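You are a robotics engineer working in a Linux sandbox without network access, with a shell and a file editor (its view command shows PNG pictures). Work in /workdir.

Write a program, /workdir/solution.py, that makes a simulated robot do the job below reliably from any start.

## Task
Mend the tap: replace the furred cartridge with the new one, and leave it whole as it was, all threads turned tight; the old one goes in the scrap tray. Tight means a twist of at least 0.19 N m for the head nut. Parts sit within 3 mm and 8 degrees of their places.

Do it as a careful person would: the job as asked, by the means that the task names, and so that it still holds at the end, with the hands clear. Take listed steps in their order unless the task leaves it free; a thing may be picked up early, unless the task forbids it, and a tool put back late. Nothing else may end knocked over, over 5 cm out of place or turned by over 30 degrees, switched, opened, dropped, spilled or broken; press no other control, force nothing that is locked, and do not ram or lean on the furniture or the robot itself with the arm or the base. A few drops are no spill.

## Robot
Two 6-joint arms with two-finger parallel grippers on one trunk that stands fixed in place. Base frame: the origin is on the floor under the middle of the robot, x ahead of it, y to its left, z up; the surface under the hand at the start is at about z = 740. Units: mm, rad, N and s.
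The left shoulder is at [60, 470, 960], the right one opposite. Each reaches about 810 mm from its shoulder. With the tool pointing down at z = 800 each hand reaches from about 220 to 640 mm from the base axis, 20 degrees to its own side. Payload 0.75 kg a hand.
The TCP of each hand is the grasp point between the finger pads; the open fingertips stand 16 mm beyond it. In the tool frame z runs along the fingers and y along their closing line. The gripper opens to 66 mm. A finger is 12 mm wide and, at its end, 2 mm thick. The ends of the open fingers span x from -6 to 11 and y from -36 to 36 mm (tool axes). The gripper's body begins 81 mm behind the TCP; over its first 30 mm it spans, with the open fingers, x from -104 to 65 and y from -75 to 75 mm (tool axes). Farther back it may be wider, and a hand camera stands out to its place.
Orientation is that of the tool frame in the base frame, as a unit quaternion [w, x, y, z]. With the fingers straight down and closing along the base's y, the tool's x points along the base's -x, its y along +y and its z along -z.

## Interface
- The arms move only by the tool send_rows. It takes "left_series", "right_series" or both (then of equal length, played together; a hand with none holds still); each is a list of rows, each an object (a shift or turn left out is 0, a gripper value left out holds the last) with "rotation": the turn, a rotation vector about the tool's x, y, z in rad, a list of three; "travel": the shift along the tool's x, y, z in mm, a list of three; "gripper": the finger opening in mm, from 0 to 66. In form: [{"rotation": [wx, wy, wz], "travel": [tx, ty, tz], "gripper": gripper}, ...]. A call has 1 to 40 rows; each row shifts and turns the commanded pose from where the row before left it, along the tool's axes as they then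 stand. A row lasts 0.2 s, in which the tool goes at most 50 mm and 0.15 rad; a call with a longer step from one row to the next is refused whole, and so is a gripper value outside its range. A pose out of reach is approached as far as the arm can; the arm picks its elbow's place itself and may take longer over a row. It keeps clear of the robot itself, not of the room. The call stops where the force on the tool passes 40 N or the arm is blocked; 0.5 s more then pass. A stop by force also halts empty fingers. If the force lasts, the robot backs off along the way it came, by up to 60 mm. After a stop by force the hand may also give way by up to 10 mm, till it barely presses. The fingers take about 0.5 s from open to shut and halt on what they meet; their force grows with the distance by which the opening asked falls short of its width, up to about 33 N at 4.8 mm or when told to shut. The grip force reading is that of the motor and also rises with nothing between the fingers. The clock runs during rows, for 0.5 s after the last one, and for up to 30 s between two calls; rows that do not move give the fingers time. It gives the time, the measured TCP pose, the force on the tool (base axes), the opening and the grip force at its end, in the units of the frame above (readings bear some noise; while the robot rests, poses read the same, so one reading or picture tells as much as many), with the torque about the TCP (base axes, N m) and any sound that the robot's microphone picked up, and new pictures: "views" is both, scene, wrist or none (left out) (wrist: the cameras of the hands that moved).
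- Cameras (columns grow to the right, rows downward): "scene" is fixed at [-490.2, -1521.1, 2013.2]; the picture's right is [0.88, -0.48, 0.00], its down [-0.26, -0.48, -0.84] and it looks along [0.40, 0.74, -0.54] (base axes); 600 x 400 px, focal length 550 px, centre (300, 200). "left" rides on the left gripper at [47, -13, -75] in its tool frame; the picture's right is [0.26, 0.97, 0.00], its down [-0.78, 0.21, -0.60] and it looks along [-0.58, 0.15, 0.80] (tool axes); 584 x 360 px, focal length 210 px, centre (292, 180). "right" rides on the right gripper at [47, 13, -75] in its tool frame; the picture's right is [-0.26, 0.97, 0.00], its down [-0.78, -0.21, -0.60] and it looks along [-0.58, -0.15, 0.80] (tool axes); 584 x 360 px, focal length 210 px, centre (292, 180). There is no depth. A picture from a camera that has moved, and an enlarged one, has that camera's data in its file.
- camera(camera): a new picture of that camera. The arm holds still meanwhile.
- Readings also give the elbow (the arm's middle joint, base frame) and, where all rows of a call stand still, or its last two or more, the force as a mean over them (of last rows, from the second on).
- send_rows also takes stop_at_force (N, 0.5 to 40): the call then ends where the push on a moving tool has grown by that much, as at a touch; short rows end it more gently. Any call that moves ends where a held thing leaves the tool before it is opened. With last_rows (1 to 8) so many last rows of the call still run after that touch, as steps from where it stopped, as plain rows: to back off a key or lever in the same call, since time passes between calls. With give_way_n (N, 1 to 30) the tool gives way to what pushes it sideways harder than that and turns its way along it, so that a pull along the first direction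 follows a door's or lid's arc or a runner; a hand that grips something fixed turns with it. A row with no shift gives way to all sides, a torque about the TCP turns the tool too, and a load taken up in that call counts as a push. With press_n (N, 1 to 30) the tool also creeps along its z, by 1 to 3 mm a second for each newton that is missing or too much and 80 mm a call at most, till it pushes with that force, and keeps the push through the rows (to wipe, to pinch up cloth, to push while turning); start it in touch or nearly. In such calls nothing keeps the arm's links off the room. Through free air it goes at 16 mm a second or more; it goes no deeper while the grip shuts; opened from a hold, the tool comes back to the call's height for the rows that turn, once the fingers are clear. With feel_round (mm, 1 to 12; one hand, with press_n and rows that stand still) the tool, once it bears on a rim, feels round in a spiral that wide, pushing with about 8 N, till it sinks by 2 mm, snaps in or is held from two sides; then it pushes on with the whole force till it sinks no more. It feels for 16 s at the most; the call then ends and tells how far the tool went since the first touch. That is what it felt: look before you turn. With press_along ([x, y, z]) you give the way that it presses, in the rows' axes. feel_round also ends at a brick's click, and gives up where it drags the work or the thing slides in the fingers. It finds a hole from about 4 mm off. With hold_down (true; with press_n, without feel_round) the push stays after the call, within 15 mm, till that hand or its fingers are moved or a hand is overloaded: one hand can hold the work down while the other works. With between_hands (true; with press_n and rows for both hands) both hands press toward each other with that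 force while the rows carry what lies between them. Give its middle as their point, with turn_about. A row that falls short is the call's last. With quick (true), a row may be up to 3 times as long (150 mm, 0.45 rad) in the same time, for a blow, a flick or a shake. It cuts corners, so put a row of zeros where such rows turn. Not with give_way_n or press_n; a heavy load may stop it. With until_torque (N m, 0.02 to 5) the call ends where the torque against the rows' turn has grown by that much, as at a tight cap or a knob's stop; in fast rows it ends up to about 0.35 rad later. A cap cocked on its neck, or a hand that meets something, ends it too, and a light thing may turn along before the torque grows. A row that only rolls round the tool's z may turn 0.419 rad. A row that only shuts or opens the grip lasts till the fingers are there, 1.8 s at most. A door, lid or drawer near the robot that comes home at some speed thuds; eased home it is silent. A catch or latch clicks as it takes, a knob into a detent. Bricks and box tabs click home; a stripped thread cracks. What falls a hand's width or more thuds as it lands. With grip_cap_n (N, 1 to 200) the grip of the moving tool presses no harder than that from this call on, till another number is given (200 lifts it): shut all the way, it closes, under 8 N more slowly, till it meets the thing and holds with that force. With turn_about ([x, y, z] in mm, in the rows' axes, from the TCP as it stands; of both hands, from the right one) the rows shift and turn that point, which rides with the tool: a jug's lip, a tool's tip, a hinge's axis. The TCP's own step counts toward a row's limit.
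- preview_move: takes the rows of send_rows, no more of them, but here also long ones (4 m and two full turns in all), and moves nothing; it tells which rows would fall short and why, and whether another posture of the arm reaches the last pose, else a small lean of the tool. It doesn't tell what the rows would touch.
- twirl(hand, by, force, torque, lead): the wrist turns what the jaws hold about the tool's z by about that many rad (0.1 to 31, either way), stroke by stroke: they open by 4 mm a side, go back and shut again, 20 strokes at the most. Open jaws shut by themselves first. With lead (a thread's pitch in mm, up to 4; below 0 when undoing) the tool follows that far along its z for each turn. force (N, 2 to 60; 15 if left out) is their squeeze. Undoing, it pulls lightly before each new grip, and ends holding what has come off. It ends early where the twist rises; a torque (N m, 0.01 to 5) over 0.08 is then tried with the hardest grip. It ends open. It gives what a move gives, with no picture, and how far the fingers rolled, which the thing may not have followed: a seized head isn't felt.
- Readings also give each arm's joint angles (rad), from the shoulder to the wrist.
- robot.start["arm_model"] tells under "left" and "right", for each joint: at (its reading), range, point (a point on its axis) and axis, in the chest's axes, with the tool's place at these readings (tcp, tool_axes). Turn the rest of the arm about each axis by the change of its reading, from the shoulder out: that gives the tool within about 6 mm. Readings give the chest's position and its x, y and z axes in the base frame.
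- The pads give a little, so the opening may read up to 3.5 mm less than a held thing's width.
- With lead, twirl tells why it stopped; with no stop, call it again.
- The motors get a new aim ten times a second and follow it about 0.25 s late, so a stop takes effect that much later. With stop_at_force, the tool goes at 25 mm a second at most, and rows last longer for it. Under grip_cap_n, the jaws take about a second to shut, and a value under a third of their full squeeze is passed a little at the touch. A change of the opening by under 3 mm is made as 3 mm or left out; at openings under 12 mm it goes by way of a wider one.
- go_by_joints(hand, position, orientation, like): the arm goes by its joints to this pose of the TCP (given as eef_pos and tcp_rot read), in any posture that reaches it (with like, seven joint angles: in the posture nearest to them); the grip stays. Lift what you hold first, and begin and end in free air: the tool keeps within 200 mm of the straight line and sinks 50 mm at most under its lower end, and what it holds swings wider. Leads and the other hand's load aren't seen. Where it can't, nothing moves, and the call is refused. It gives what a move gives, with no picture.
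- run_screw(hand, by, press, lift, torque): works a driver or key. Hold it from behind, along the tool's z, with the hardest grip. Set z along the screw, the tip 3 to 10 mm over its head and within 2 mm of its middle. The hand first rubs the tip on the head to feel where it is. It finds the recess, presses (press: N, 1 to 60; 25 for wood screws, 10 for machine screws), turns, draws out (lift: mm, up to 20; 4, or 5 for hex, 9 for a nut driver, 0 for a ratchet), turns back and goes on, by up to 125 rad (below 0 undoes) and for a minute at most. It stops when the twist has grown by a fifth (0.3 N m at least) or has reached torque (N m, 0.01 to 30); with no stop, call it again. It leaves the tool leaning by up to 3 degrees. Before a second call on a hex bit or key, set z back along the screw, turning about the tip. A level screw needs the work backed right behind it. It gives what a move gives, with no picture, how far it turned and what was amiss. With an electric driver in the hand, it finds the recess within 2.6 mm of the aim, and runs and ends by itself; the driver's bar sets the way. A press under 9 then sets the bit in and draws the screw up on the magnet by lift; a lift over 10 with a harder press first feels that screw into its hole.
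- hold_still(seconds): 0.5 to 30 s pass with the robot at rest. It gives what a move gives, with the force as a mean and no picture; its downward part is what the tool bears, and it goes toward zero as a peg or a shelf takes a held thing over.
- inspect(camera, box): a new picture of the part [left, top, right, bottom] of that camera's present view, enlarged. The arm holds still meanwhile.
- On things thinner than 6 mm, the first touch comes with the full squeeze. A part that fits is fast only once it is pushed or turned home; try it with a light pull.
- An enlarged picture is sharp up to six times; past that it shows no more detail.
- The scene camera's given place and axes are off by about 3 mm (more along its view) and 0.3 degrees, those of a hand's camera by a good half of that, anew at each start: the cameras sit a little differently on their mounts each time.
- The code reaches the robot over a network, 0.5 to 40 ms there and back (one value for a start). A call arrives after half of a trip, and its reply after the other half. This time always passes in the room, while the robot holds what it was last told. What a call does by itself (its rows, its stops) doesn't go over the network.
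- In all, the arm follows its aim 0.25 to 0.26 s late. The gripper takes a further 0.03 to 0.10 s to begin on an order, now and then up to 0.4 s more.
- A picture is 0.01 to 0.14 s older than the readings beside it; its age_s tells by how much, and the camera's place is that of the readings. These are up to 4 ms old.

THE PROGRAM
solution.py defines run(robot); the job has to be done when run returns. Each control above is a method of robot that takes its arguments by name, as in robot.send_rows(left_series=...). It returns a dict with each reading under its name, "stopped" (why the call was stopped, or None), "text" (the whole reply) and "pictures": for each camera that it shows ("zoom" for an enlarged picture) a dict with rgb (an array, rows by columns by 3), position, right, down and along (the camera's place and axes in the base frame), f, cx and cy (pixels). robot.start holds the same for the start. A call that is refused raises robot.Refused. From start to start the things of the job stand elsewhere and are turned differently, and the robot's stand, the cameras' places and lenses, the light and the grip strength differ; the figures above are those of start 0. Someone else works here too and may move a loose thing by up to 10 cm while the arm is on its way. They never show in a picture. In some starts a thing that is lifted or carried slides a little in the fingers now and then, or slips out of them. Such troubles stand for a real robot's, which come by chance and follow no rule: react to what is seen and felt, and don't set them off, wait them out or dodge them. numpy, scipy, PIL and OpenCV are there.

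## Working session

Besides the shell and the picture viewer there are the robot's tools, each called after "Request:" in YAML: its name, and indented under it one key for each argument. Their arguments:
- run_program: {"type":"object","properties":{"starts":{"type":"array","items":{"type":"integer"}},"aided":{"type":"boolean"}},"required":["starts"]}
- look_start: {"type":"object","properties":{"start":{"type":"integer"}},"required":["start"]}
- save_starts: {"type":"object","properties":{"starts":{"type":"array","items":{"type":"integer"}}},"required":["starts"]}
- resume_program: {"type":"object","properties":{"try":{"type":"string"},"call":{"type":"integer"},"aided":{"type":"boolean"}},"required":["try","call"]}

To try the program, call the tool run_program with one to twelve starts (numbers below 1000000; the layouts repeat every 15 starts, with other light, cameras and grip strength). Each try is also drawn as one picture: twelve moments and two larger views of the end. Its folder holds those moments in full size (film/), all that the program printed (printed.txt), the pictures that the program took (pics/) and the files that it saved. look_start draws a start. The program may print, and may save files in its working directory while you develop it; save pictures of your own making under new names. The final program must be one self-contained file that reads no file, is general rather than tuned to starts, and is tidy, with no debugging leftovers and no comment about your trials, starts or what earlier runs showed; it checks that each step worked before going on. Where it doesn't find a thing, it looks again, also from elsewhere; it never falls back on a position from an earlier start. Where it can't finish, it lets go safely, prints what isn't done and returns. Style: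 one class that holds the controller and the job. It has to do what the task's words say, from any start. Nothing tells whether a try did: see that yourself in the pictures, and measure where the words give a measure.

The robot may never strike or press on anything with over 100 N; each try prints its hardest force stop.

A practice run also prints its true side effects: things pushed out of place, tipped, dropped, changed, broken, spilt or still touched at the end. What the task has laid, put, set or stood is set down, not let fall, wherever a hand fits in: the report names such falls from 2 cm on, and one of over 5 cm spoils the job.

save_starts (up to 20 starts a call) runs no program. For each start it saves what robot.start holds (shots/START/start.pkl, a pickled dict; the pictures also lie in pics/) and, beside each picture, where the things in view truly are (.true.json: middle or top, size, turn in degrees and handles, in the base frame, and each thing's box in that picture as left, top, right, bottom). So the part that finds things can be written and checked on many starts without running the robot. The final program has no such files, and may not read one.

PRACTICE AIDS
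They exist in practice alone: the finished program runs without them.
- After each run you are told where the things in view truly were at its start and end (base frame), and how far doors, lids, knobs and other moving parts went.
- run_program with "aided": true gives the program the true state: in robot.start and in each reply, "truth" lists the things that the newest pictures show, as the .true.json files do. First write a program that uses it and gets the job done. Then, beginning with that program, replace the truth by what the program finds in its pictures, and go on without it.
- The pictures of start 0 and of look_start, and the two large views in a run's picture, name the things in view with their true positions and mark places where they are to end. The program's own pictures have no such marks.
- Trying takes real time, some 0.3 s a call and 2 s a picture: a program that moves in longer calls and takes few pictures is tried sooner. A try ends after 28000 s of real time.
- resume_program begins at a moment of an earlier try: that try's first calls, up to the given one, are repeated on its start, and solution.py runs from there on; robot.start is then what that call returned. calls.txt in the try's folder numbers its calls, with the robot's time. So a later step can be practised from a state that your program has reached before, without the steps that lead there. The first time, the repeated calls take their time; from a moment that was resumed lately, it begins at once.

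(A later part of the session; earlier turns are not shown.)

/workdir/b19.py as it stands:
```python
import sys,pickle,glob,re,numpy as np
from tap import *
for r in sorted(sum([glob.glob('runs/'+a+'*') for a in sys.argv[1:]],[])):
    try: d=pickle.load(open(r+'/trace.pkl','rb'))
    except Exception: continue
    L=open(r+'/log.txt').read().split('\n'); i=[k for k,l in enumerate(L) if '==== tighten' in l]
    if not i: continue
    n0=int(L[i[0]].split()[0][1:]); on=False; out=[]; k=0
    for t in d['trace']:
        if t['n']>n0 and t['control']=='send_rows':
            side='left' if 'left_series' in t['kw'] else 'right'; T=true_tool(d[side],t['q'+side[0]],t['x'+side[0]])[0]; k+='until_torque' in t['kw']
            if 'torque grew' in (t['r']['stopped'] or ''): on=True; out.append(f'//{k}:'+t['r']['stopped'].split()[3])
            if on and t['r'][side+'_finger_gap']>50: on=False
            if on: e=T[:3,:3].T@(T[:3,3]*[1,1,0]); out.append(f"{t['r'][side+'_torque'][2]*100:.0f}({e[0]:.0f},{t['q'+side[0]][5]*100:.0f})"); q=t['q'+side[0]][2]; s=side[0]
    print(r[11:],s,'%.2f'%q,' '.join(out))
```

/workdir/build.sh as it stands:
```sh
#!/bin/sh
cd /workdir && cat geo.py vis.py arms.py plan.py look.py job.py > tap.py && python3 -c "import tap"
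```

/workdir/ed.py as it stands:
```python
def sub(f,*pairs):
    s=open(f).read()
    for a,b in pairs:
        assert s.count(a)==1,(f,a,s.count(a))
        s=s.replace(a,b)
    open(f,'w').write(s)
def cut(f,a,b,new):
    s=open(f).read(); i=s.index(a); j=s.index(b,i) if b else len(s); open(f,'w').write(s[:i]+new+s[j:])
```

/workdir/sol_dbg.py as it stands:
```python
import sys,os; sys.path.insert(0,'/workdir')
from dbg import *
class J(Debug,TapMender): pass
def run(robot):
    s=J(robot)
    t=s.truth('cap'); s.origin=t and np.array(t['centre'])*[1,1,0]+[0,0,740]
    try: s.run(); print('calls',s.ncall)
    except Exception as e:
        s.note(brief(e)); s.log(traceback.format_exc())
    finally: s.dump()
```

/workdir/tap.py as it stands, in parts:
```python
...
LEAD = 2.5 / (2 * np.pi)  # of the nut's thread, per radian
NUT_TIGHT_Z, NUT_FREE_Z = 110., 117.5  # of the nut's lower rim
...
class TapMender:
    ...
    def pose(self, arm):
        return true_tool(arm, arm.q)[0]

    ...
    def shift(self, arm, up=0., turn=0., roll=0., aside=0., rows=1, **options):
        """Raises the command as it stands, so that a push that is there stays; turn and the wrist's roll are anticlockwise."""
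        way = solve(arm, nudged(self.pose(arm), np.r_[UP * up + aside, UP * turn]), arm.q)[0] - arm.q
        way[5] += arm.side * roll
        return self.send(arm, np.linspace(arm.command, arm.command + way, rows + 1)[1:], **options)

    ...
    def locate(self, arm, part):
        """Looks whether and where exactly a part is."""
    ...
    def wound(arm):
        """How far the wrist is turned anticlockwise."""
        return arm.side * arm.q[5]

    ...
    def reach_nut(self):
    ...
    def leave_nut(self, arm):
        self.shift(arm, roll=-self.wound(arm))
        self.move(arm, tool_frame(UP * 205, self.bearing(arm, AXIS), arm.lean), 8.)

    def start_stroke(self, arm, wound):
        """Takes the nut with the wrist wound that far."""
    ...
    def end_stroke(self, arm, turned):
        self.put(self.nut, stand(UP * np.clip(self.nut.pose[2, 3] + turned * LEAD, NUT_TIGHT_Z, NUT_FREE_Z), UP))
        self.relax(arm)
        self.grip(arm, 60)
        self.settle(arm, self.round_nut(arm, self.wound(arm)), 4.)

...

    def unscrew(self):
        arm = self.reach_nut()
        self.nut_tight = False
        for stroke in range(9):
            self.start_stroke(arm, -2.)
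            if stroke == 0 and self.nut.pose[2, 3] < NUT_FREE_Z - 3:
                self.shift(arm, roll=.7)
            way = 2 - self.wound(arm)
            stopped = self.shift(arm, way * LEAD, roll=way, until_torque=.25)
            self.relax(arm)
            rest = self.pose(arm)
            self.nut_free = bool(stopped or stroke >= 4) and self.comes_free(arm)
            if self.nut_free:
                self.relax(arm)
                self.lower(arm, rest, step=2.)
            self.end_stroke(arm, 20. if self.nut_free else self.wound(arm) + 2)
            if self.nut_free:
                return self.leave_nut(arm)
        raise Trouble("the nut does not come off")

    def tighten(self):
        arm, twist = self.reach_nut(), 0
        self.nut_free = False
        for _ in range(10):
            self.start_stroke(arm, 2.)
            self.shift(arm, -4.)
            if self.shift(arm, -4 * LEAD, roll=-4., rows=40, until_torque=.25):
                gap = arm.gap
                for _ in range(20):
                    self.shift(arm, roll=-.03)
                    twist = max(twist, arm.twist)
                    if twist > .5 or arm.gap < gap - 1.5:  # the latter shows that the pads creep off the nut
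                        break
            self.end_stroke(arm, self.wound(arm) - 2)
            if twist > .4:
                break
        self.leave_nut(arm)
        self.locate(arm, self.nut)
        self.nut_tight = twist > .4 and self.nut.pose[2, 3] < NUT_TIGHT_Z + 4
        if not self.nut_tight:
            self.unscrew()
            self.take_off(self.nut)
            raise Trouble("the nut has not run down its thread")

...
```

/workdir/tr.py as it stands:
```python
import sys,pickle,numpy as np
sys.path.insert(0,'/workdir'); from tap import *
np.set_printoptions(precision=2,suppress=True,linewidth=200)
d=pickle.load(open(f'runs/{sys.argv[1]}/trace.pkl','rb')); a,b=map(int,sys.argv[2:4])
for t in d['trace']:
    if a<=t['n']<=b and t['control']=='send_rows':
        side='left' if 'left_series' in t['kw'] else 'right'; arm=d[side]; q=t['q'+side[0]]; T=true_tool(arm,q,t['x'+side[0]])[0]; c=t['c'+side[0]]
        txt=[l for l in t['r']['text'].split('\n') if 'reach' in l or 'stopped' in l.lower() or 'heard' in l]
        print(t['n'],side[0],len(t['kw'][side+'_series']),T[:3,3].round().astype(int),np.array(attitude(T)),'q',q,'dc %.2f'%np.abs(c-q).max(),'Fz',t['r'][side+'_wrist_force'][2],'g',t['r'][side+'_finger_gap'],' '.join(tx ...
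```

```bash
cd /workdir; cp tap.py old/tap_047.py; python3 - <<'E'
from ed import *
sub('job.py',('''        arm, twist = self.reach_nut(), 0
        self.nut_free = False
        for _ in range(10):
            self.start_stroke(arm, 2.)
            self.shift(arm, -4.)
            if self.shift(arm, -4 * LEAD, roll=-4., rows=40, until_torque=.25):
                gap = arm.gap
                for _ in range(20):
                    self.shift(arm, roll=-.03)
                    twist = max(twist, arm.twist)
                    if twist > .5 or arm.gap < gap - 1.5:  # the latter shows that the pads creep off the nut
                        break
            self.end_stroke(arm, self.wound(arm) - 2)
            if twist > .4:
                break
        self.leave_nut(arm)
        self.locate(arm, self.nut)
        self.nut_tight = twist > .4 and self.nut.pose[2, 3] < NUT_TIGHT_Z + 4
''','''        """Turns the nut down stroke by stroke, till it bears a hard twist, or a firm one in two strokes."""
        arm, twists = self.reach_nut(), [0, 0]
        self.nut_free = False
        for _ in range(11):
            self.start_stroke(arm, 2.)
            self.shift(arm, -4.)
            if self.shift(arm, -4 * LEAD, roll=-4., rows=40, until_torque=.25):
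                twists = sorted(twists + [self.wring(arm)])
            self.end_stroke(arm, self.wound(arm) - 2)
            if twists[-1] > .5 or twists[-2] > .4:
                break
        self.leave_nut(arm)
        self.locate(arm, self.nut)
        self.nut_tight = twists[-1] > .4 and self.nut.pose[2, 3] < NUT_TIGHT_Z + 4
'''),('''    def unscrew(self):
''','''    def wring(self, arm):
        """Turns the nut on in small steps till the twist is hard or the pads creep off; returns the hardest twist."""
        gap, twist = arm.gap, 0.
        for _ in range(20):
            self.shift(arm, roll=-.03)
            twist = max(twist, arm.twist)
            if twist > .5 or arm.gap < gap - 1.5:
                break
        return twist

    def unscrew(self):
'''))
E
./build.sh; cp sol_dbg.py solution.py; cat dbg.py | head -120; rm -rf runs/*/pics
```

```text
import zlib,pickle,os,sys,json,traceback,numpy as np,cv2
import tap
from tap import *
np.set_printoptions(precision=1,suppress=True,linewidth=200)
TRUE={'cap':'push cap','nut':'head nut','ring':'thrust ring','old cartridge':'furred cartridge','new cartridge':'new cartridge','spring':'return spring'}
def draw(pic,cam,lines,reach=1.):
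    im=pic['rgb'][:,:,::-1].copy()
    def dots(P,col):
        for a in project(pic,cam,P):
            if np.abs(a).max()<2000: cv2.circle(im,tuple(np.round(a*16).astype(int)),14,col,-1,cv2.LINE_AA,4)
    for k,P,N in lines:
        if len(P): dots(P,(0,0,255)); dots(find_edges(pic,cam,k,P,N,reach)[0],(0,255,0))
    return im
class Debug:
    ncall=0; fits=None; ticks=None; tag='pic'; origin=None; logf=None
    def log(s,*a):
        with open('log.txt','a') as f: print(f'#{s.ncall}',*a,file=f)
    def note(s,*a): print(f'#{s.ncall}',*a); s.log('!!',*a)
    def call(s,control,**kw):
        r=super().call(control,**kw); s.ncall+=1
        if not hasattr(s,'trace'): s.trace=[]
        s.trace.append(dict(n=s.ncall,control=control,kw=kw,r={k:v for k,v in r.items() if k!='pictures'},ql=s.left.q.copy(),qr=s.right.q.copy(),cl=s.left.command.copy(),cr=s.right.command.copy(),xl=s.left.x.copy(),xr=s.right.x.copy(),sl=s.left.sag.copy(),sr=s.right.sag.copy()))
        s.snap()
        if r.get('stopped'): s.log('STOP',r['stopped'][:90])
        for l in r['text'].split('\n'):
            if l.startswith('heard'): s.log(l)
        if control in('inspect','camera'):
            p=list(r['pictures'].values())[0]; s.lastpic=p
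            if kw['camera']!='scene':
                arm=getattr(s,kw['camera']); os.makedirs('shots',exist_ok=True); h=arm.hold
                pickle.dump(dict(pic={k:v for k,v in p.items() if k not in('smooth','rgb')},png=cv2.imencode('.png',p['rgb'])[1],cam=true_camera(arm,arm.q),tool=s.pose(arm),gap=arm.gap,arm=arm.name,truth=r.get('truth'),origin=s.origin,tray=s.tray,
                    hold=h and (h.part.name,h.local),parts={q.name:(q.pose.copy(),q.placed,s.rider(q) and s.rider(q).name) for q in s.parts}),open(f'shots/{s.ncall:04d}_{s.tag}.pkl','wb'))
                if control=='camera': s.img(p['rgb'][:,:,::-1].copy(),s.tag)
        return r
    def img(s,im,tag):
        os.makedirs('dbg',exist_ok=True); cv2.imwrite(f'dbg/{s.ncall:04d}_{tag}.jpg',im,[1,90])
    def match(s,arm,picture,outlines,pivot,spread,*a,**k):
        r=super().match(arm,picture,outlines,pivot,spread,*a,**k); s.found=r
        view=inverse(r.motion)@true_camera(arm,arm.q); im=lambda: draw(picture,view,outlines(view[:3,3]))
        if s.fits is None: s.img(im(),s.tag)
        else: s.fits.append((r,im))
        return r
    def sight(s,arm,*a):
        tool=s.pose(arm); s.tag='sight'; ok=super().sight(arm,*a); d=between(tool,s.pose(arm)); s.tag='pic'
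        (s.log if ok or any(p.sought for p in s.parts) else s.note)(f'sight {arm.name[0]} at {tool[:3,3].round()} ok={ok} good={s.found.good} whole={s.found.whole:.2f} shift={d[:3]} rot={np.degrees(d[3:])}'); return ok
    def examine(s,arm,part,guesses):
        s.tag=('held_' if arm.hold else 'at_' if part.placed else 'find_')+part.name[:3]; s.fits=[]; r=super().examine(arm,part,guesses)
        f,im=min(zip(s.fits,guesses*2),key=lambda e:np.abs(e[0][0].motion@e[1].pose-r.pose).sum())[0]; s.fits=None; s.img(im(),s.tag); R=s.pose(arm)[:3,:3] if arm.hold else np.eye(3)
        bad=r.rating<SEEN; big=(bad or np.linalg.norm(f.step[:3])>9 or np.linalg.norm(f.step[3:])>.25) and (part.placed or arm.hold) and len(guesses) in(1,4)
        t=s.truth(part.name); tr='' if not t or s.origin is None else f" true {np.array(t['centre'])-s.origin} tilt {t['tilt']}"
        (s.note if big else s.log)(s.tag,f'r={r.rating:.2f}{"B"*r.bare} step={R.T@f.step[:3]} {np.degrees(R.T@f.step[3:]).round()} at {apply(r.pose,UP*part.waist[0]).round()} ax {np.round(r.pose[:3,2]*10)}')
        s.log('     ',f'w={f.whole:.2f} sh={f.share:.2f} su={f.surprise:.1f} guess {guesses[0].pivot} gap={arm.gap}',tr); s.tag='pic'; return r
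    def search(s,part):
        super().search(part); t=s.truth(part.name)
        s.note('FOUND',part.name[:3],apply(part.pose,UP*max(d[1] for d in part.drums)/2).round(),np.round(part.pose[:3,2]*10),t and s.origin is not None and (np.array(t['centre'])-s.origin,t['tilt']))
    def locate_tray(s,arm):
        old=s.tray; s.tag='tray'; r=super().locate_tray(arm); s.tag='pic'
        t=s.truth('scrap tray'); e=(s.tray[:2,3]-(np.array(t['centre'])-s.origin)[:2]) if t and r else np.zeros(2)
        (s.note if np.linalg.norm(e)>14 else s.log)('tray',r,s.tray is not None and s.tray[:2,3],'err',e,t and r and (np.degrees(np.arctan2(s.tray[1,0],s.tray[0,0]))-t['yaw']+90)%180-90); return r
    def show(s,arm,tag=''):
        s.log(f"t={s.now['time']:.0f} {tag} {arm.name[0]} p={s.pose(arm)[:3,3]} Fz={arm.lift} Tz={arm.twist} gap={arm.gap} q={arm.q.round(2).tolist()}")
    def follow(s,arm,*a,**k):
        super().follow(arm,*a,**k)
        if s.ticks is not None:
            e=between(s.tgoal,s.pose(arm)); s.ticks.append(f'{e[2]:.0f}({e[0]:.0f},{e[1]:.0f}|{arm.lift:.0f})')
    def lower(s,arm,goal,*a,**k):
        s.ticks=[]; s.tgoal=goal; r=None
        try: r=super().lower(arm,goal,*a,**k); return r
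        finally: s.log('lower',' '.join(s.ticks[-6:]),'->',r and np.round(r,1)); s.ticks=None
    def check_hold(s,arm):
        a=arm.hold.slide; r=super().check_hold(arm)
        if abs(arm.hold.slide-a)>5: s.note('slide',arm.hold.part.name[:3],round(arm.hold.slide))
        return r
    def close_on(s,arm,part,*a):
        try: super().close_on(arm,part,*a)
        finally: s.show(arm,'close '+part.name)
    def let_go(s,arm,*a,**k):
        s.show(arm,'let go '+arm.hold.part.name); super().let_go(arm,*a,**k)
    def end_stroke(s,arm,*a):
        s.show(arm,'stroke'); super().end_stroke(arm,*a)
    def attempt(s,action):
        name=getattr(action,'func',action).__name__+' '+' '.join(a.name for a in getattr(action,'args',[]))
        s.log(f"==== {name} t={s.now['time']:.0f}")
        def go():
            try: action()
            except Trouble as e:
                s.log(brief(e)); print(f'#{s.ncall}',str(e)[4:60],'|','>'.join(brief(e).split(' in ')[-1].split('>')[:5])); raise
        import contextlib,io
        out=io.StringIO()
        with contextlib.redirect_stdout(out): super().attempt(go)
        print(''.join(l for l in out.getvalue().splitlines(1) if not l.startswith('Trouble')),end='')
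    def snap(s):
        s.trace[-1]['state']=zlib.compress(pickle.dumps({k:v for k,v in s.__dict__.items() if k not in('robot','trace','lastpic','now','ticks','views','fits')}),1)
    def dump(s): pickle.dump(dict(trace=getattr(s,'trace',[]),left=s.left,right=s.right,start=s.robot.start),open('trace.pkl','wb'))
    @classmethod
    def resume(c,robot,run,n):
        d=pickle.load(open(f'/workdir/runs/{run}/trace.pkl','rb')); s=c.__new__(c); t=[t for t in d['trace'] if t['n']==n][0]
        now={}
        for u in d['trace']:
            if u['n']<=n: now.update(u['r'])
        now.update(robot.start); s.now=now; s.robot=robot; s.__dict__.update(pickle.loads(zlib.decompress(t['state']))); robot.start=d['start']
        return s
    def truth(s,name):
        for t in s.now.get('truth') or []:
            if t['name']==TRUE.get(name,name): return t
def brief(e):
    tb=[f.name for f in traceback.extract_tb(e.__traceback__) if f.filename.endswith('tap.py')]
    return f'{type(e).__name__}: {e} in {">".join(tb)}'
```

Request:
run_program:
  starts: [204,205,206,207,208,209,210,211,212,213,214,215]
  aided: true

```text
start 204: the program ran to its end; ended at 733 s after 542 calls; force stops 0; side effects: none; picture: runs/048_start204/film.png
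truly, at the start (base frame, mm): new cartridge middle [446.0, -75.0, 789.0], turned -90.0 degrees; head nut middle [396.0, 60.0, 871.0], turned -90.0 degrees; push cap middle [396.0, 60.0, 904.0], turned -90.0 degrees; scrap top [312.0, 262.0, 744.0], turned -90.0 degrees; blue connector middle [398.0, -324.0, 748.0], turned -90.0 degrees; leaflet middle [617.0, 57.0, 873.0], turned -90.0 degrees; scrap tray middle [312.0, 262.0, 755.0], turned -90.0 degrees; blue tube middle [270.0, -360.0, 743.0]; blue connector middle [398.0, -396.0, 748.0], turned -90.0 degrees
truly, at the end (base frame, mm): head nut middle [396.0, 60.0, 871.0], turned -67.0 degrees; push cap middle [396.0, 60.0, 904.0], turned -90.0 degrees; furred cartridge middle [312.0, 264.0, 789.0], turned -79.0 degrees; scrap top [312.0, 262.0, 744.0], turned -90.0 degrees; blue tube middle [270.0, -360.0, 743.0]; scrap tray middle [312.0, 262.0, 755.0], turned -90.0 degrees; blue connector middle [398.0, -324.0, 748.0], turned -90.0 degrees; blue connector middle [398.0, -396.0, 748.0], turned -90.0 degrees; pink connector middle [398.0, -454.0, 748.0], turned -90.0 degrees
#163 sight r at [  1.  -1. 170.] ok=False good=26 whole=0.36 shift=[-0. -0.  0.] rot=[-0.  0.  0.]
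#194 held_rin r=0.64 step=[-2.2 -0.   1. ] [ 0.  0. -0.] at [  1.   0. 214.] ax [ 0.  0. 10.]
#302 sight r at [  1.  -1. 209.] ok=False good=17 whole=0.36 shift=[ 0.4 -0.1 -0. ] rot=[ 0. -0. -0.]
#347 held_nut r=0.94 step=[-5.8  0.2 -9.5] [-1. -0.  0.] at [  2.  -2. 199.] ax [ 0.  0. 10.]
The tap is mended.
calls 542

start 205: the program ran to its end; ended at 697 s after 495 calls; force stops 0; side effects: none; picture: runs/048_start205/film.png
truly, at the start (base frame, mm): new cartridge middle [496.0, -225.0, 789.0], turned -90.0 degrees; head nut middle [446.0, -90.0, 871.0], turned -90.0 degrees; push cap middle [446.0, -90.0, 904.0], turned -90.0 degrees; scrap top [410.0, 117.0, 744.0], turned -112.0 degrees; scrap tray middle [410.0, 117.0, 755.0], turned -112.0 degrees; blue connector middle [448.0, -474.0, 748.0], turned -90.0 degrees; blue tube middle [320.0, -510.0, 743.0]
truly, at the end (base frame, mm): head nut middle [446.0, -90.0, 871.0], turned -87.0 degrees; push cap middle [446.0, -90.0, 904.0], turned -92.0 degrees; furred cartridge middle [414.0, 115.0, 789.0], turned -123.0 degrees; scrap top [411.0, 116.0, 744.0], turned -112.0 degrees; blue tube middle [320.0, -510.0, 743.0]; blue connector middle [448.0, -474.0, 748.0], turned -90.0 degrees; scrap tray middle [411.0, 116.0, 755.0], turned -112.0 degrees; blue connector middle [448.0, -546.0, 748.0], turned -90.0 degrees; pink connector middle [448.0, -604.0, 748.0], turned -90.0 degrees
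The tap is mended.
calls 495

start 206: the program ran to its end; ended at 778 s after 531 calls; force stops 0; side effects: none; picture: runs/048_start206/film.png
truly, at the start (base frame, mm): new cartridge middle [446.0, -175.0, 789.0], turned -90.0 degrees; head nut middle [396.0, -40.0, 871.0], turned -90.0 degrees; push cap middle [396.0, -40.0, 904.0], turned -90.0 degrees; scrap top [350.0, 154.0, 744.0], turned -100.0 degrees; scrap tray middle [350.0, 154.0, 755.0], turned -100.0 degrees; leaflet middle [621.0, -120.0, 873.0], turned -99.0 degrees; blue connector middle [398.0, -424.0, 748.0], turned -90.0 degrees
truly, at the end (base frame, mm): return spring middle [396.0, -41.0, 896.0], turned -48.0 degrees; head nut middle [396.0, -40.0, 871.0], turned -42.0 degrees; push cap middle [396.0, -40.0, 904.0], turned -92.0 degrees; furred cartridge middle [355.0, 151.0, 789.0], turned -96.0 degrees; scrap top [350.0, 154.0, 744.0], turned -100.0 degrees; blue tube middle [270.0, -460.0, 743.0]; blue connector middle [398.0, -424.0, 748.0], turned -90.0 degrees; scrap tray middle [350.0, 154.0, 755.0], turned -100.0 degrees; blue connector middle [398.0, -496.0, 748.0], turned -90.0 degrees; pink connector middle [398.0, -554.0, 748.0], turned -90.0 degrees
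#276 new cartridge slipped out of the fingers | put_on>fetch>take>rise>move
#290 FOUND new [  50. -135.   51.] [-0.  0. 10.] (array([  50., -135.,   49.]), 0)
The tap is mended.
calls 531

start 207: the program ran to its end; ended at 854 s after 596 calls; force stops 0; side effects: none; picture: runs/048_start207/film.png
truly, at the start (base frame, mm): new cartridge middle [496.0, -225.0, 789.0], turned -90.0 degrees; head nut middle [446.0, -90.0, 871.0], turned -90.0 degrees; push cap middle [446.0, -90.0, 904.0], turned -90.0 degrees; scrap top [498.0, 114.0, 744.0], turned -70.0 degrees; scrap tray middle [498.0, 114.0, 755.0], turned -70.0 degrees
truly, at the end (base frame, mm): thrust ring middle [446.0, -89.0, 877.0], turned -92.0 degrees; head nut middle [446.0, -90.0, 871.0], turned -19.0 degrees; push cap middle [446.0, -90.0, 904.0], turned -92.0 degrees; furred cartridge middle [499.0, 112.0, 789.0], turned -115.0 degrees; scrap top [502.0, 112.0, 744.0], turned -70.0 degrees; blue tube middle [320.0, -510.0, 743.0]; blue connector middle [448.0, -474.0, 748.0], turned -90.0 degrees; blue connector middle [448.0, -546.0, 748.0], turned -90.0 degrees; scrap tray middle [502.0, 112.0, 755.0], turned -70.0 degrees; pink connector middle [448.0, -604.0, 748.0], turned -90.0 degrees
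#218 held_new r=0.54 step=[-2.  -0.5 -0. ] [ 0. -1. -0.] at [  52. -135.   45.] ax [-0.  0. 10.]
#218 new cartridge is not where it was | take_off>seat>locate
#256 FOUND new [  50. -135.   48.] [ 0. -0. 10.] (array([  50., -135.,   49.]), 0)
#283 held_old r=1.26 step=[-5.9  0.  -9.9] [-0. -2.  0.] at [ 48. 202.  79.] ax [-0.  0. 10.]
The tap is mended.
calls 596

start 208: the program ran to its end; ended at 716 s after 550 calls; force stops 1, the hardest at 40 N; side effects: none; picture: runs/048_start208/film.png
truly, at the start (base frame, mm): new cartridge middle [496.0, -175.0, 789.0], turned -90.0 degrees; head nut middle [446.0, -40.0, 871.0], turned -90.0 degrees; push cap middle [446.0, -40.0, 904.0], turned -90.0 degrees; scrap top [424.0, 118.0, 744.0], turned -88.0 degrees; scrap tray middle [424.0, 118.0, 755.0], turned -88.0 degrees; blue connector middle [448.0, -424.0, 748.0], turned -90.0 degrees; blue tube middle [320.0, -460.0, 743.0]; leaflet middle [668.0, 39.0, 873.0], turned -89.0 degrees; blue connector middle [448.0, -496.0, 748.0], turned -90.0 degrees
truly, at the end (base frame, mm): head nut middle [446.0, -40.0, 871.0], turned -109.0 degrees; push cap middle [446.0, -40.0, 904.0], turned -95.0 degrees; furred cartridge middle [424.0, 118.0, 789.0], turned -95.0 degrees; scrap top [424.0, 118.0, 744.0], turned -88.0 degrees; blue tube middle [320.0, -460.0, 743.0]; blue connector middle [448.0, -424.0, 748.0], turned -90.0 degrees; blue connector middle [448.0, -496.0, 748.0], turned -90.0 degrees; scrap tray middle [424.0, 118.0, 755.0], turned -88.0 degrees; pink connector middle [448.0, -554.0, 748.0], turned -90.0 degrees
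#122 right arm was stopped (stopped in row 1 (right hand): th | unscrew>lower>follow
#358 held_nut r=0.67 step=[ 0.4 -0.1  0.2] [ 0. -2. -0.] at [  1.  -2. 201.] ax [-0. -0. 10.]
The tap is mended.
calls 550

start 209: the program ran to its end; ended at 738 s after 534 calls; force stops 0; side effects: none; picture: runs/048_start209/film.png
truly, at the start (base frame, mm): new cartridge middle [496.0, -225.0, 789.0], turned -90.0 degrees; head nut middle [446.0, -90.0, 871.0], turned -90.0 degrees; push cap middle [446.0, -90.0, 904.0], turned -90.0 degrees; scrap top [388.0, 96.0, 744.0], turned -60.0 degrees; scrap tray middle [388.0, 96.0, 755.0], turned -60.0 degrees; leaflet middle [674.0, -120.0, 873.0], turned -91.0 degrees; blue connector middle [448.0, -474.0, 748.0], turned -90.0 degrees; blue tube middle [320.0, -510.0, 743.0]
truly, at the end (base frame, mm): head nut middle [446.0, -90.0, 872.0], turned -30.0 degrees; push cap middle [446.0, -90.0, 904.0], turned -92.0 degrees; furred cartridge middle [391.0, 98.0, 789.0], turned -126.0 degrees; scrap top [390.0, 94.0, 744.0], turned -60.0 degrees; blue tube middle [320.0, -510.0, 743.0]; blue connector middle [448.0, -474.0, 748.0], turned -90.0 degrees; scrap tray middle [390.0, 94.0, 755.0], turned -60.0 degrees; blue connector middle [448.0, -546.0, 748.0], turned -90.0 degrees
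#63 at_cap r=0.00 step=[-17.8  -0.3   0.1] [ 0. -0. -0.] at [ -87. -154.   19.] ax [-0. -0. 10.]
#63 cap is not where it was | take_off>set_aside>set_down>visit>locate
#77 FOUND cap [-123. -164.   19.] [ 0. -0. 10.] (array([-123., -164.,   18.]), 0)
The tap is mended.
calls 534

start 210: the program ran to its end; ended at 782 s after 575 calls; force stops 0; side effects: none; picture: runs/048_start210/film.png
truly, at the start (base frame, mm): new cartridge middle [446.0, -225.0, 789.0], turned -90.0 degrees; head nut middle [396.0, -90.0, 871.0], turned -90.0 degrees; push cap middle [396.0, -90.0, 904.0], turned -90.0 degrees; scrap top [393.0, 121.0, 744.0], turned -94.0 degrees; scrap tray middle [393.0, 121.0, 755.0], turned -94.0 degrees; blue connector middle [398.0, -474.0, 748.0], turned -90.0 degrees; leaflet middle [591.0, -19.0, 873.0], turned -88.0 degrees; blue connector middle [398.0, -546.0, 748.0], turned -90.0 degrees; blue tube middle [270.0, -510.0, 743.0]; pink connector middle [398.0, -604.0, 748.0], turned -90.0 degrees
truly, at the end (base frame, mm): head nut middle [396.0, -90.0, 871.0], turned -25.0 degrees; push cap middle [396.0, -90.0, 904.0], turned -132.0 degrees; furred cartridge middle [396.0, 119.0, 789.0], turned -121.0 degrees; scrap top [393.0, 121.0, 744.0], turned -94.0 degrees; blue tube middle [270.0, -510.0, 743.0]; blue connector middle [398.0, -474.0, 748.0], turned -90.0 degrees; scrap tray middle [393.0, 121.0, 755.0], turned -94.0 degrees; blue connector middle [398.0, -546.0, 748.0], turned -90.0 degrees; pink connector middle [398.0, -604.0, 748.0], turned -90.0 degrees
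#460 at_cap r=0.00 step=[0. 0. 0.] [0. 0. 0.] at [ -66. -223.   19.] ax [ 0. -0. 10.]
#460 cap is not where it was | put_on>fetch>take>visit>locate
#474 FOUND cap [-129. -277.   19.] [ 0. -0. 10.] (array([-130., -278.,   18.]), 0)
The tap is mended.
calls 575

start 211: the program ran to its end; ended at 713 s after 541 calls; force stops 0; side effects: none; picture: runs/048_start211/film.png
truly, at the start (base frame, mm): new cartridge middle [496.0, -175.0, 789.0], turned -90.0 degrees; head nut middle [446.0, -40.0, 871.0], turned -90.0 degrees; push cap middle [446.0, -40.0, 904.0], turned -90.0 degrees; scrap top [401.0, 134.0, 744.0], turned -57.0 degrees; scrap tray middle [401.0, 134.0, 755.0], turned -57.0 degrees; blue connector middle [448.0, -424.0, 748.0], turned -90.0 degrees; blue tube middle [320.0, -460.0, 743.0]; leaflet middle [690.0, -10.0, 873.0], turned -84.0 degrees
truly, at the end (base frame, mm): head nut middle [446.0, -40.0, 871.0], turned -77.0 degrees; push cap middle [446.0, -40.0, 904.0], turned -96.0 degrees; furred cartridge middle [402.0, 134.0, 789.0], turned -110.0 degrees; scrap top [401.0, 134.0, 744.0], turned -57.0 degrees; blue tube middle [320.0, -460.0, 743.0]; blue connector middle [448.0, -424.0, 748.0], turned -90.0 degrees; scrap tray middle [401.0, 134.0, 755.0], turned -57.0 degrees; blue connector middle [448.0, -496.0, 748.0], turned -90.0 degrees; pink connector middle [448.0, -554.0, 748.0], turned -90.0 degrees
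The tap is mended.
calls 541

start 212: the program ran to its end; ended at 732 s after 548 calls; force stops 0; side effects: none; picture: runs/048_start212/film.png
truly, at the start (base frame, mm): new cartridge middle [446.0, -125.0, 789.0], turned -90.0 degrees; head nut middle [396.0, 10.0, 871.0], turned -90.0 degrees; push cap middle [396.0, 10.0, 904.0], turned -90.0 degrees; scrap top [358.0, 209.0, 744.0], turned -87.0 degrees; scrap tray middle [358.0, 209.0, 755.0], turned -87.0 degrees; leaflet middle [624.0, 89.0, 873.0], turned -86.0 degrees; blue connector middle [398.0, -374.0, 748.0], turned -90.0 degrees; blue tube middle [270.0, -410.0, 743.0]; blue connector middle [398.0, -446.0, 748.0], turned -90.0 degrees
truly, at the end (base frame, mm): head nut middle [396.0, 10.0, 871.0], turned -63.0 degrees; push cap middle [396.0, 10.0, 904.0], turned -89.0 degrees; furred cartridge middle [358.0, 206.0, 789.0], turned -79.0 degrees; scrap top [358.0, 209.0, 744.0], turned -87.0 degrees; blue tube middle [270.0, -410.0, 743.0]; blue connector middle [398.0, -374.0, 748.0], turned -90.0 degrees; scrap tray middle [358.0, 209.0, 755.0], turned -87.0 degrees; blue connector middle [398.0, -446.0, 748.0], turned -90.0 degrees; pink connector middle [398.0, -504.0, 748.0], turned -90.0 degrees
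#304 slide new 5
The tap is mended.
calls 548

start 213: the program ran to its end; ended at 757 s after 547 calls; force stops 0; side effects: none; picture: runs/048_start213/film.png
truly, at the start (base frame, mm): new cartridge middle [446.0, -125.0, 789.0], turned -90.0 degrees; head nut middle [396.0, 10.0, 871.0], turned -90.0 degrees; push cap middle [396.0, 10.0, 904.0], turned -90.0 degrees; scrap top [345.0, 162.0, 744.0], turned -90.0 degrees; scrap tray middle [345.0, 162.0, 755.0], turned -90.0 degrees; blue connector middle [398.0, -374.0, 748.0], turned -90.0 degrees; blue tube middle [270.0, -410.0, 743.0]; blue connector middle [398.0, -446.0, 748.0], turned -90.0 degrees; leaflet middle [661.0, 43.0, 873.0], turned -102.0 degrees
truly, at the end (base frame, mm): head nut middle [396.0, 10.0, 871.0], turned -129.0 degrees; push cap middle [396.0, 10.0, 904.0], turned -104.0 degrees; furred cartridge middle [345.0, 162.0, 789.0], turned -84.0 degrees; scrap top [346.0, 162.0, 744.0], turned -90.0 degrees; blue tube middle [270.0, -410.0, 743.0]; blue connector middle [398.0, -374.0, 748.0], turned -90.0 degrees; scrap tray middle [346.0, 162.0, 755.0], turned -90.0 degrees; blue connector middle [398.0, -446.0, 748.0], turned -90.0 degrees; pink connector middle [398.0, -504.0, 748.0], turned -90.0 degrees
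#166 slide nut 22
The tap is mended.
calls 547

start 214: the program ran to its end; ended at 712 s after 532 calls; force stops 0; side effects: none; picture: runs/048_start214/film.png
truly, at the start (base frame, mm): new cartridge middle [446.0, -175.0, 789.0], turned -90.0 degrees; head nut middle [396.0, -40.0, 871.0], turned -90.0 degrees; push cap middle [396.0, -40.0, 904.0], turned -90.0 degrees; scrap top [414.0, 162.0, 744.0], turned -109.0 degrees; scrap tray middle [414.0, 162.0, 755.0], turned -109.0 degrees; leaflet middle [619.0, -127.0, 873.0], turned -88.0 degrees; blue connector middle [398.0, -424.0, 748.0], turned -90.0 degrees; blue tube middle [270.0, -460.0, 743.0]
truly, at the end (base frame, mm): return spring middle [397.0, -40.0, 896.0], turned -55.0 degrees; head nut middle [396.0, -40.0, 871.0], turned -55.0 degrees; push cap middle [396.0, -40.0, 904.0], turned -77.0 degrees; furred cartridge middle [417.0, 159.0, 789.0], turned -73.0 degrees; scrap top [414.0, 162.0, 744.0], turned -109.0 degrees; blue tube middle [270.0, -460.0, 743.0]; blue connector middle [398.0, -424.0, 748.0], turned -90.0 degrees; scrap tray middle [414.0, 162.0, 755.0], turned -109.0 degrees; blue connector middle [398.0, -496.0, 748.0], turned -90.0 degrees; pink connector middle [398.0, -554.0, 748.0], turned -90.0 degrees
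The tap is mended.
calls 532

start 215: the program ran to its end; ended at 710 s after 514 calls; force stops 0; side effects: none; picture: runs/048_start215/film.png
truly, at the start (base frame, mm): new cartridge middle [446.0, -175.0, 789.0], turned -90.0 degrees; head nut middle [396.0, -40.0, 871.0], turned -90.0 degrees; push cap middle [396.0, -40.0, 904.0], turned -90.0 degrees; scrap top [377.0, 161.0, 744.0], turned -114.0 degrees; scrap tray middle [377.0, 161.0, 755.0], turned -114.0 degrees; leaflet middle [651.0, -150.0, 873.0], turned -108.0 degrees; blue connector middle [398.0, -424.0, 748.0], turned -90.0 degrees; blue tube middle [270.0, -460.0, 743.0]; blue connector middle [398.0, -496.0, 748.0], turned -90.0 degrees
truly, at the end (base frame, mm): return spring middle [396.0, -40.0, 896.0], turned -17.0 degrees; head nut middle [396.0, -40.0, 872.0], turned -16.0 degrees; push cap middle [396.0, -40.0, 904.0], turned -47.0 degrees; furred cartridge middle [377.0, 160.0, 789.0], turned -91.0 degrees; scrap top [377.0, 161.0, 744.0], turned -114.0 degrees; blue tube middle [270.0, -460.0, 743.0]; blue connector middle [398.0, -424.0, 748.0], turned -90.0 degrees; scrap tray middle [377.0, 161.0, 755.0], turned -114.0 degrees; blue connector middle [398.0, -496.0, 748.0], turned -90.0 degrees; pink connector middle [398.0, -554.0, 748.0], turned -90.0 degrees
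The tap is mended.
calls 514
```

```bash
cd /workdir; python3 b19.py 048; python3 tr.py 048_start208 100 126; grep -n "#21[0-9]\|#22[0-9]" runs/048_start207/log.txt | cut -c1-220; ls runs/048_start207/dbg | head -80
```

```text
art204 l 1.17 //5:36 -45(0,-148) 25(0,-148) 67(0,-150) -43(0,-149)
art205 r 0.99 //5:31 -21(-0,92) 41(-0,92) 45(-0,95) 43(-0,97) 51(-0,101) -14(-0,100)
art206 r 1.01 //5:30 -48(0,90) 18(0,90) 46(0,92) 47(0,95) 47(0,98) 65(0,100) -34(0,100)
art207 r 1.07 //5:31 -44(0,98) 11(0,98) 48(0,100) 43(0,103) 46(0,106) 46(0,109) 43(0,112) 59(-0,115) -31(-0,114)
art208 r 0.73 //5:36 -29(3,152) 45(3,152) 59(3,155) -7(3,155)
art209 r 1.01 //5:33 -44(0,123) 34(0,123) 49(0,125) 48(0,128) 52(0,131) -36(0,131)
art210 r 1.30 //5:33 -45(-1,130) 17(-1,130) 45(-1,132) 49(-2,135) 56(-1,137) -36(-2,137)
art211 r 0.61 //5:30 -8(1,100) 43(1,101) 45(1,104) 46(1,107) 43(1,109) 45(1,113) 62(2,115) -3(2,115)
art212 l 0.82 //5:34 -45(1,-127) 18(1,-127) 44(1,-130) 46(1,-133) 44(1,-136) 47(1,-138) 47(1,-141) 52(2,-145) -35(2,-145)
art213 l 0.77 //5:33 -42(-0,-122) 13(-0,-122) 47(-0,-124) 45(-0,-127) 45(-0,-130) 43(-0,-134) 58(0,-136) -11(0,-136)
art214 r 0.97 //5:33 -10(1,124) 40(1,124) 44(1,127) 43(1,130) 46(1,133) 48(1,136) 65(1,138) -7(1,138)
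art215 r 1.03 //5:33 -52(2,122) 14(2,122) 51(2,124) -43(2,124)
100 r 1 [ -1   1 140] [ 2.83 -0.  ] q [ 0.83  0.9   0.74  0.06  1.47 -1.99] dc 0.02 Fz 0.9 g 43.2 
101 r 1 [ -1   1 140] [ 2.83 -0.  ] q [ 0.83  0.9   0.74  0.06  1.47 -1.99] dc 0.02 Fz 0.7 g 60.0 
102 r 17 [ -1   1 140] [-1.15 -0.  ] q [0.83 0.9  0.74 0.06 1.47 1.99] dc 0.02 Fz 1.0 g 60.0 
103 r 1 [  1  -1 140] [-1.16 -0.  ] q [0.82 0.9  0.74 0.06 1.47 1.99] dc 0.02 Fz -0.3 g 60.0 
104 r 1 [  0   0 140] [-1.16 -0.  ] q [0.82 0.9  0.74 0.06 1.47 1.99] dc 0.02 Fz -0.7 g 60.0 
105 r 1 [  0   0 140] [-1.16 -0.  ] q [0.82 0.9  0.74 0.06 1.47 1.99] dc 0.02 Fz -0.4 g 60.0 
106 r 1 [  0   0 140] [-1.16 -0.  ] q [0.82 0.9  0.74 0.06 1.47 1.99] dc 0.02 Fz 0.1 g 41.2 
107 r 17 [  0   1 142] [ 2.83 -0.  ] q [ 0.82  0.9   0.73  0.06  1.48 -1.99] dc 0.02 Fz 3.7 g 41.2 
108 r 1 [  0   1 142] [ 2.83 -0.  ] q [ 0.82  0.9   0.73  0.06  1.48 -2.  ] dc 0.02 Fz 0.5 g 41.2 
109 r 1 [  0   1 142] [ 2.83 -0.  ] q [ 0.82  0.9   0.73  0.06  1.48 -2.  ] dc 0.02 Fz -0.1 g 41.2 
110 r 1 [  0   1 142] [ 2.83 -0.  ] q [ 0.82  0.9   0.73  0.06  1.48 -2.  ] dc 0.02 Fz -0.4 g 60.4 
111 r 17 [ -1  -1 140] [-1.15  0.  ] q [0.82 0.9  0.74 0.06 1.48 1.99] dc 0.02 Fz -1.7 g 60.4 
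112 r 1 [  0   0 145] [-1.16 -0.  ] q [0.82 0.9  0.72 0.06 1.49 1.99] dc 0.02 Fz -1.3 g 60.4 
113 r 1 [  0   0 142] [-1.16  0.  ] q [0.82 0.9  0.72 0.05 1.48 1.99] dc 0.02 Fz 0.9 g 60.4 
114 r 1 [ -1  -1 142] [-1.15  0.01] q [0.82 0.9  0.72 0.05 1.49 1.99] dc 0.02 Fz -2.3 g 60.4 
115 r 1 [  1  -1 142] [-1.16  0.01] q [0.82 0.9  0.72 0.05 1.49 1.99] dc 0.02 Fz 2.1 g 43.2 
116 r 17 [ -1   1 143] [ 2.84 -0.  ] q [ 0.83  0.9   0.72  0.05  1.49 -2.  ] dc 0.01 Fz -1.0 g 42.8 
117 r 1 [ -1   1 143] [ 2.84 -0.  ] q [ 0.83  0.89  0.73  0.05  1.48 -2.  ] dc 0.02 Fz 3.6 g 42.8 
118 r 1 [ -2   1 143] [ 2.84 -0.  ] q [ 0.83  0.89  0.73  0.05  1.48 -2.  ] dc 0.01 Fz -2.5 g 42.8 
119 r 1 [ -3  -1 147] [2.84 0.  ] q [ 0.83  0.89  0.72  0.06  1.5  -2.  ] dc 0.01 Fz -4.8 g 42.8 
120 r 1 [ -3  -1 150] [2.84 0.  ] q [ 0.83  0.89  0.71  0.06  1.51 -2.  ] dc 0.01 Fz -5.0 g 42.8 
121 r 1 [ -3   0 146] [2.84 0.  ] q [ 0.83  0.89  0.72  0.06  1.5  -2.  ] dc 0.02 Fz -0.7 g 42.8 
122 r 1 [ -2   1 145] [ 2.84 -0.01] q [ 0.83  0.89  0.73  0.05  1.49 -2.  ] dc 0.03 Fz 0.4 g 42.8 stopped in row 1 (right hand): the force on the tool passed its limit at 40 N (the readings are from after the stop); the commanded pose is now the me
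123 l 1 [-194  362  302] [-0.49  0.02] q [ 0.62 -0.39  2.02  0.03  1.51  0.08] dc 0.01 Fz 1.6 g 66.0 
124 l 1 [-194  362  302] [-0.49  0.02] q [ 0.62 -0.39  2.02  0.03  1.51  0.08] dc 0.01 Fz 1.5 g 66.0 
125 r 1 [ -2   1 143] [ 2.84 -0.01] q [ 0.83  0.89  0.75  0.05  1.47 -2.  ] dc 0.01 Fz 1.4 g 42.8 
126 r 1 [ -5   0 143] [2.84 0.  ] q [ 0.83  0.89  0.75  0.06  1.48 -2.  ] dc 0.01 Fz -2.1 g 62.8 
61:#210 t=306 close ring r p=[  2.5   3.3 152.3] Fz=0.3 Tz=0.01 gap=29.5 q=[0.78, 0.73, 1.03, 0.02, 1.35, 0.02]
62:#212 held_old r=0.75 step=[ 1.5 -0.1  1.2] [ 2. -5. -0.] at [ -1.  -1. 126.] ax [-1. -0. 10.]
63:#212       w=0.30 sh=0.45 su=3.5 guess [  0.   0. 127.] gap=29.5  true [ -1.   0. 132.] tilt 0
64:#214 held_rin r=1.29 step=[-0.1 -0.6  0.5] [-0. -0. -0.] at [ -1.  -0. 216.] ax [ 0. -0. 10.]
65:#214       w=0.60 sh=0.69 su=0.9 guess [ -0.3   1.2 225.5] gap=29.5  true [ -1.   0. 216.] tilt 0
66:#217 sight r at [  53. -134.  127.] ok=True good=140 whole=0.78 shift=[-0.9 -0.2 -0.2] rot=[-0.1 -0.   0.1]
67:#218 !! held_new r=0.54 step=[-2.  -0.5 -0. ] [ 0. -1. -0.] at [  52. -135.   45.] ax [-0.  0. 10.]
68:#218       w=0.36 sh=0.18 su=0.9 guess [  50. -135.   45.] gap=29.5  true [  50. -135.   49.] tilt 0
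69:#218 Trouble: the new cartridge is not where it was in take_off>seat>locate
70:#218 ==== recover  t=318
0003_sight.jpg
0005_sight.jpg
0007_sight.jpg
0009_sight.jpg
0011_sight.jpg
0013_sight.jpg
0015_sight.jpg
0018_tray.jpg
0021_sight.jpg
0023_sight.jpg
0025_sight.jpg
0027_sight.jpg
0029_sight.jpg
0031_sight.jpg
0033_sight.jpg
0037_sight.jpg
0038_at_cap.jpg
0045_held_cap.jpg
0048_held_cap.jpg
0063_at_cap.jpg
0068_sight.jpg
0069_at_nut.jpg
0136_sight.jpg
0137_at_nut.jpg
0154_held_nut.jpg
0157_held_nut.jpg
0172_at_nut.jpg
0177_sight.jpg
0178_at_rin.jpg
0212_held_old.jpg
0214_held_rin.jpg
0217_sight.jpg
0218_held_new.jpg
0246_at_rin.jpg
0250_sight.jpg
0251_find_new.jpg
0252_pic.jpg
0253_find_new.jpg
0254_find_new.jpg
0255_find_new.jpg
0256_find_new.jpg
0261_sight.jpg
0262_at_old.jpg
0270_held_old.jpg
0273_tray.jpg
0276_tray.jpg
0278_tray.jpg
0280_tray.jpg
0283_held_old.jpg
0298_at_old.jpg
0302_tray.jpg
0307_sight.jpg
0308_at_new.jpg
0317_held_new.jpg
0321_sight.jpg
0322_held_new.jpg
0342_sight.jpg
0343_at_new.jpg
0348_at_rin.jpg
0372_held_rin.jpg
0376_sight.jpg
0377_held_rin.jpg
0406_sight.jpg
0407_at_rin.jpg
0412_at_nut.jpg
0419_held_nut.jpg
0423_sight.jpg
0424_held_nut.jpg
0453_sight.jpg
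0454_at_nut.jpg
0457_sight.jpg
0458_at_nut.jpg
0525_sight.jpg
0526_at_nut.jpg
0529_sight.jpg
0530_at_nut.jpg
0545_at_cap.jpg
0565_held_cap.jpg
0569_sight.jpg
0570_held_cap.jpg
```

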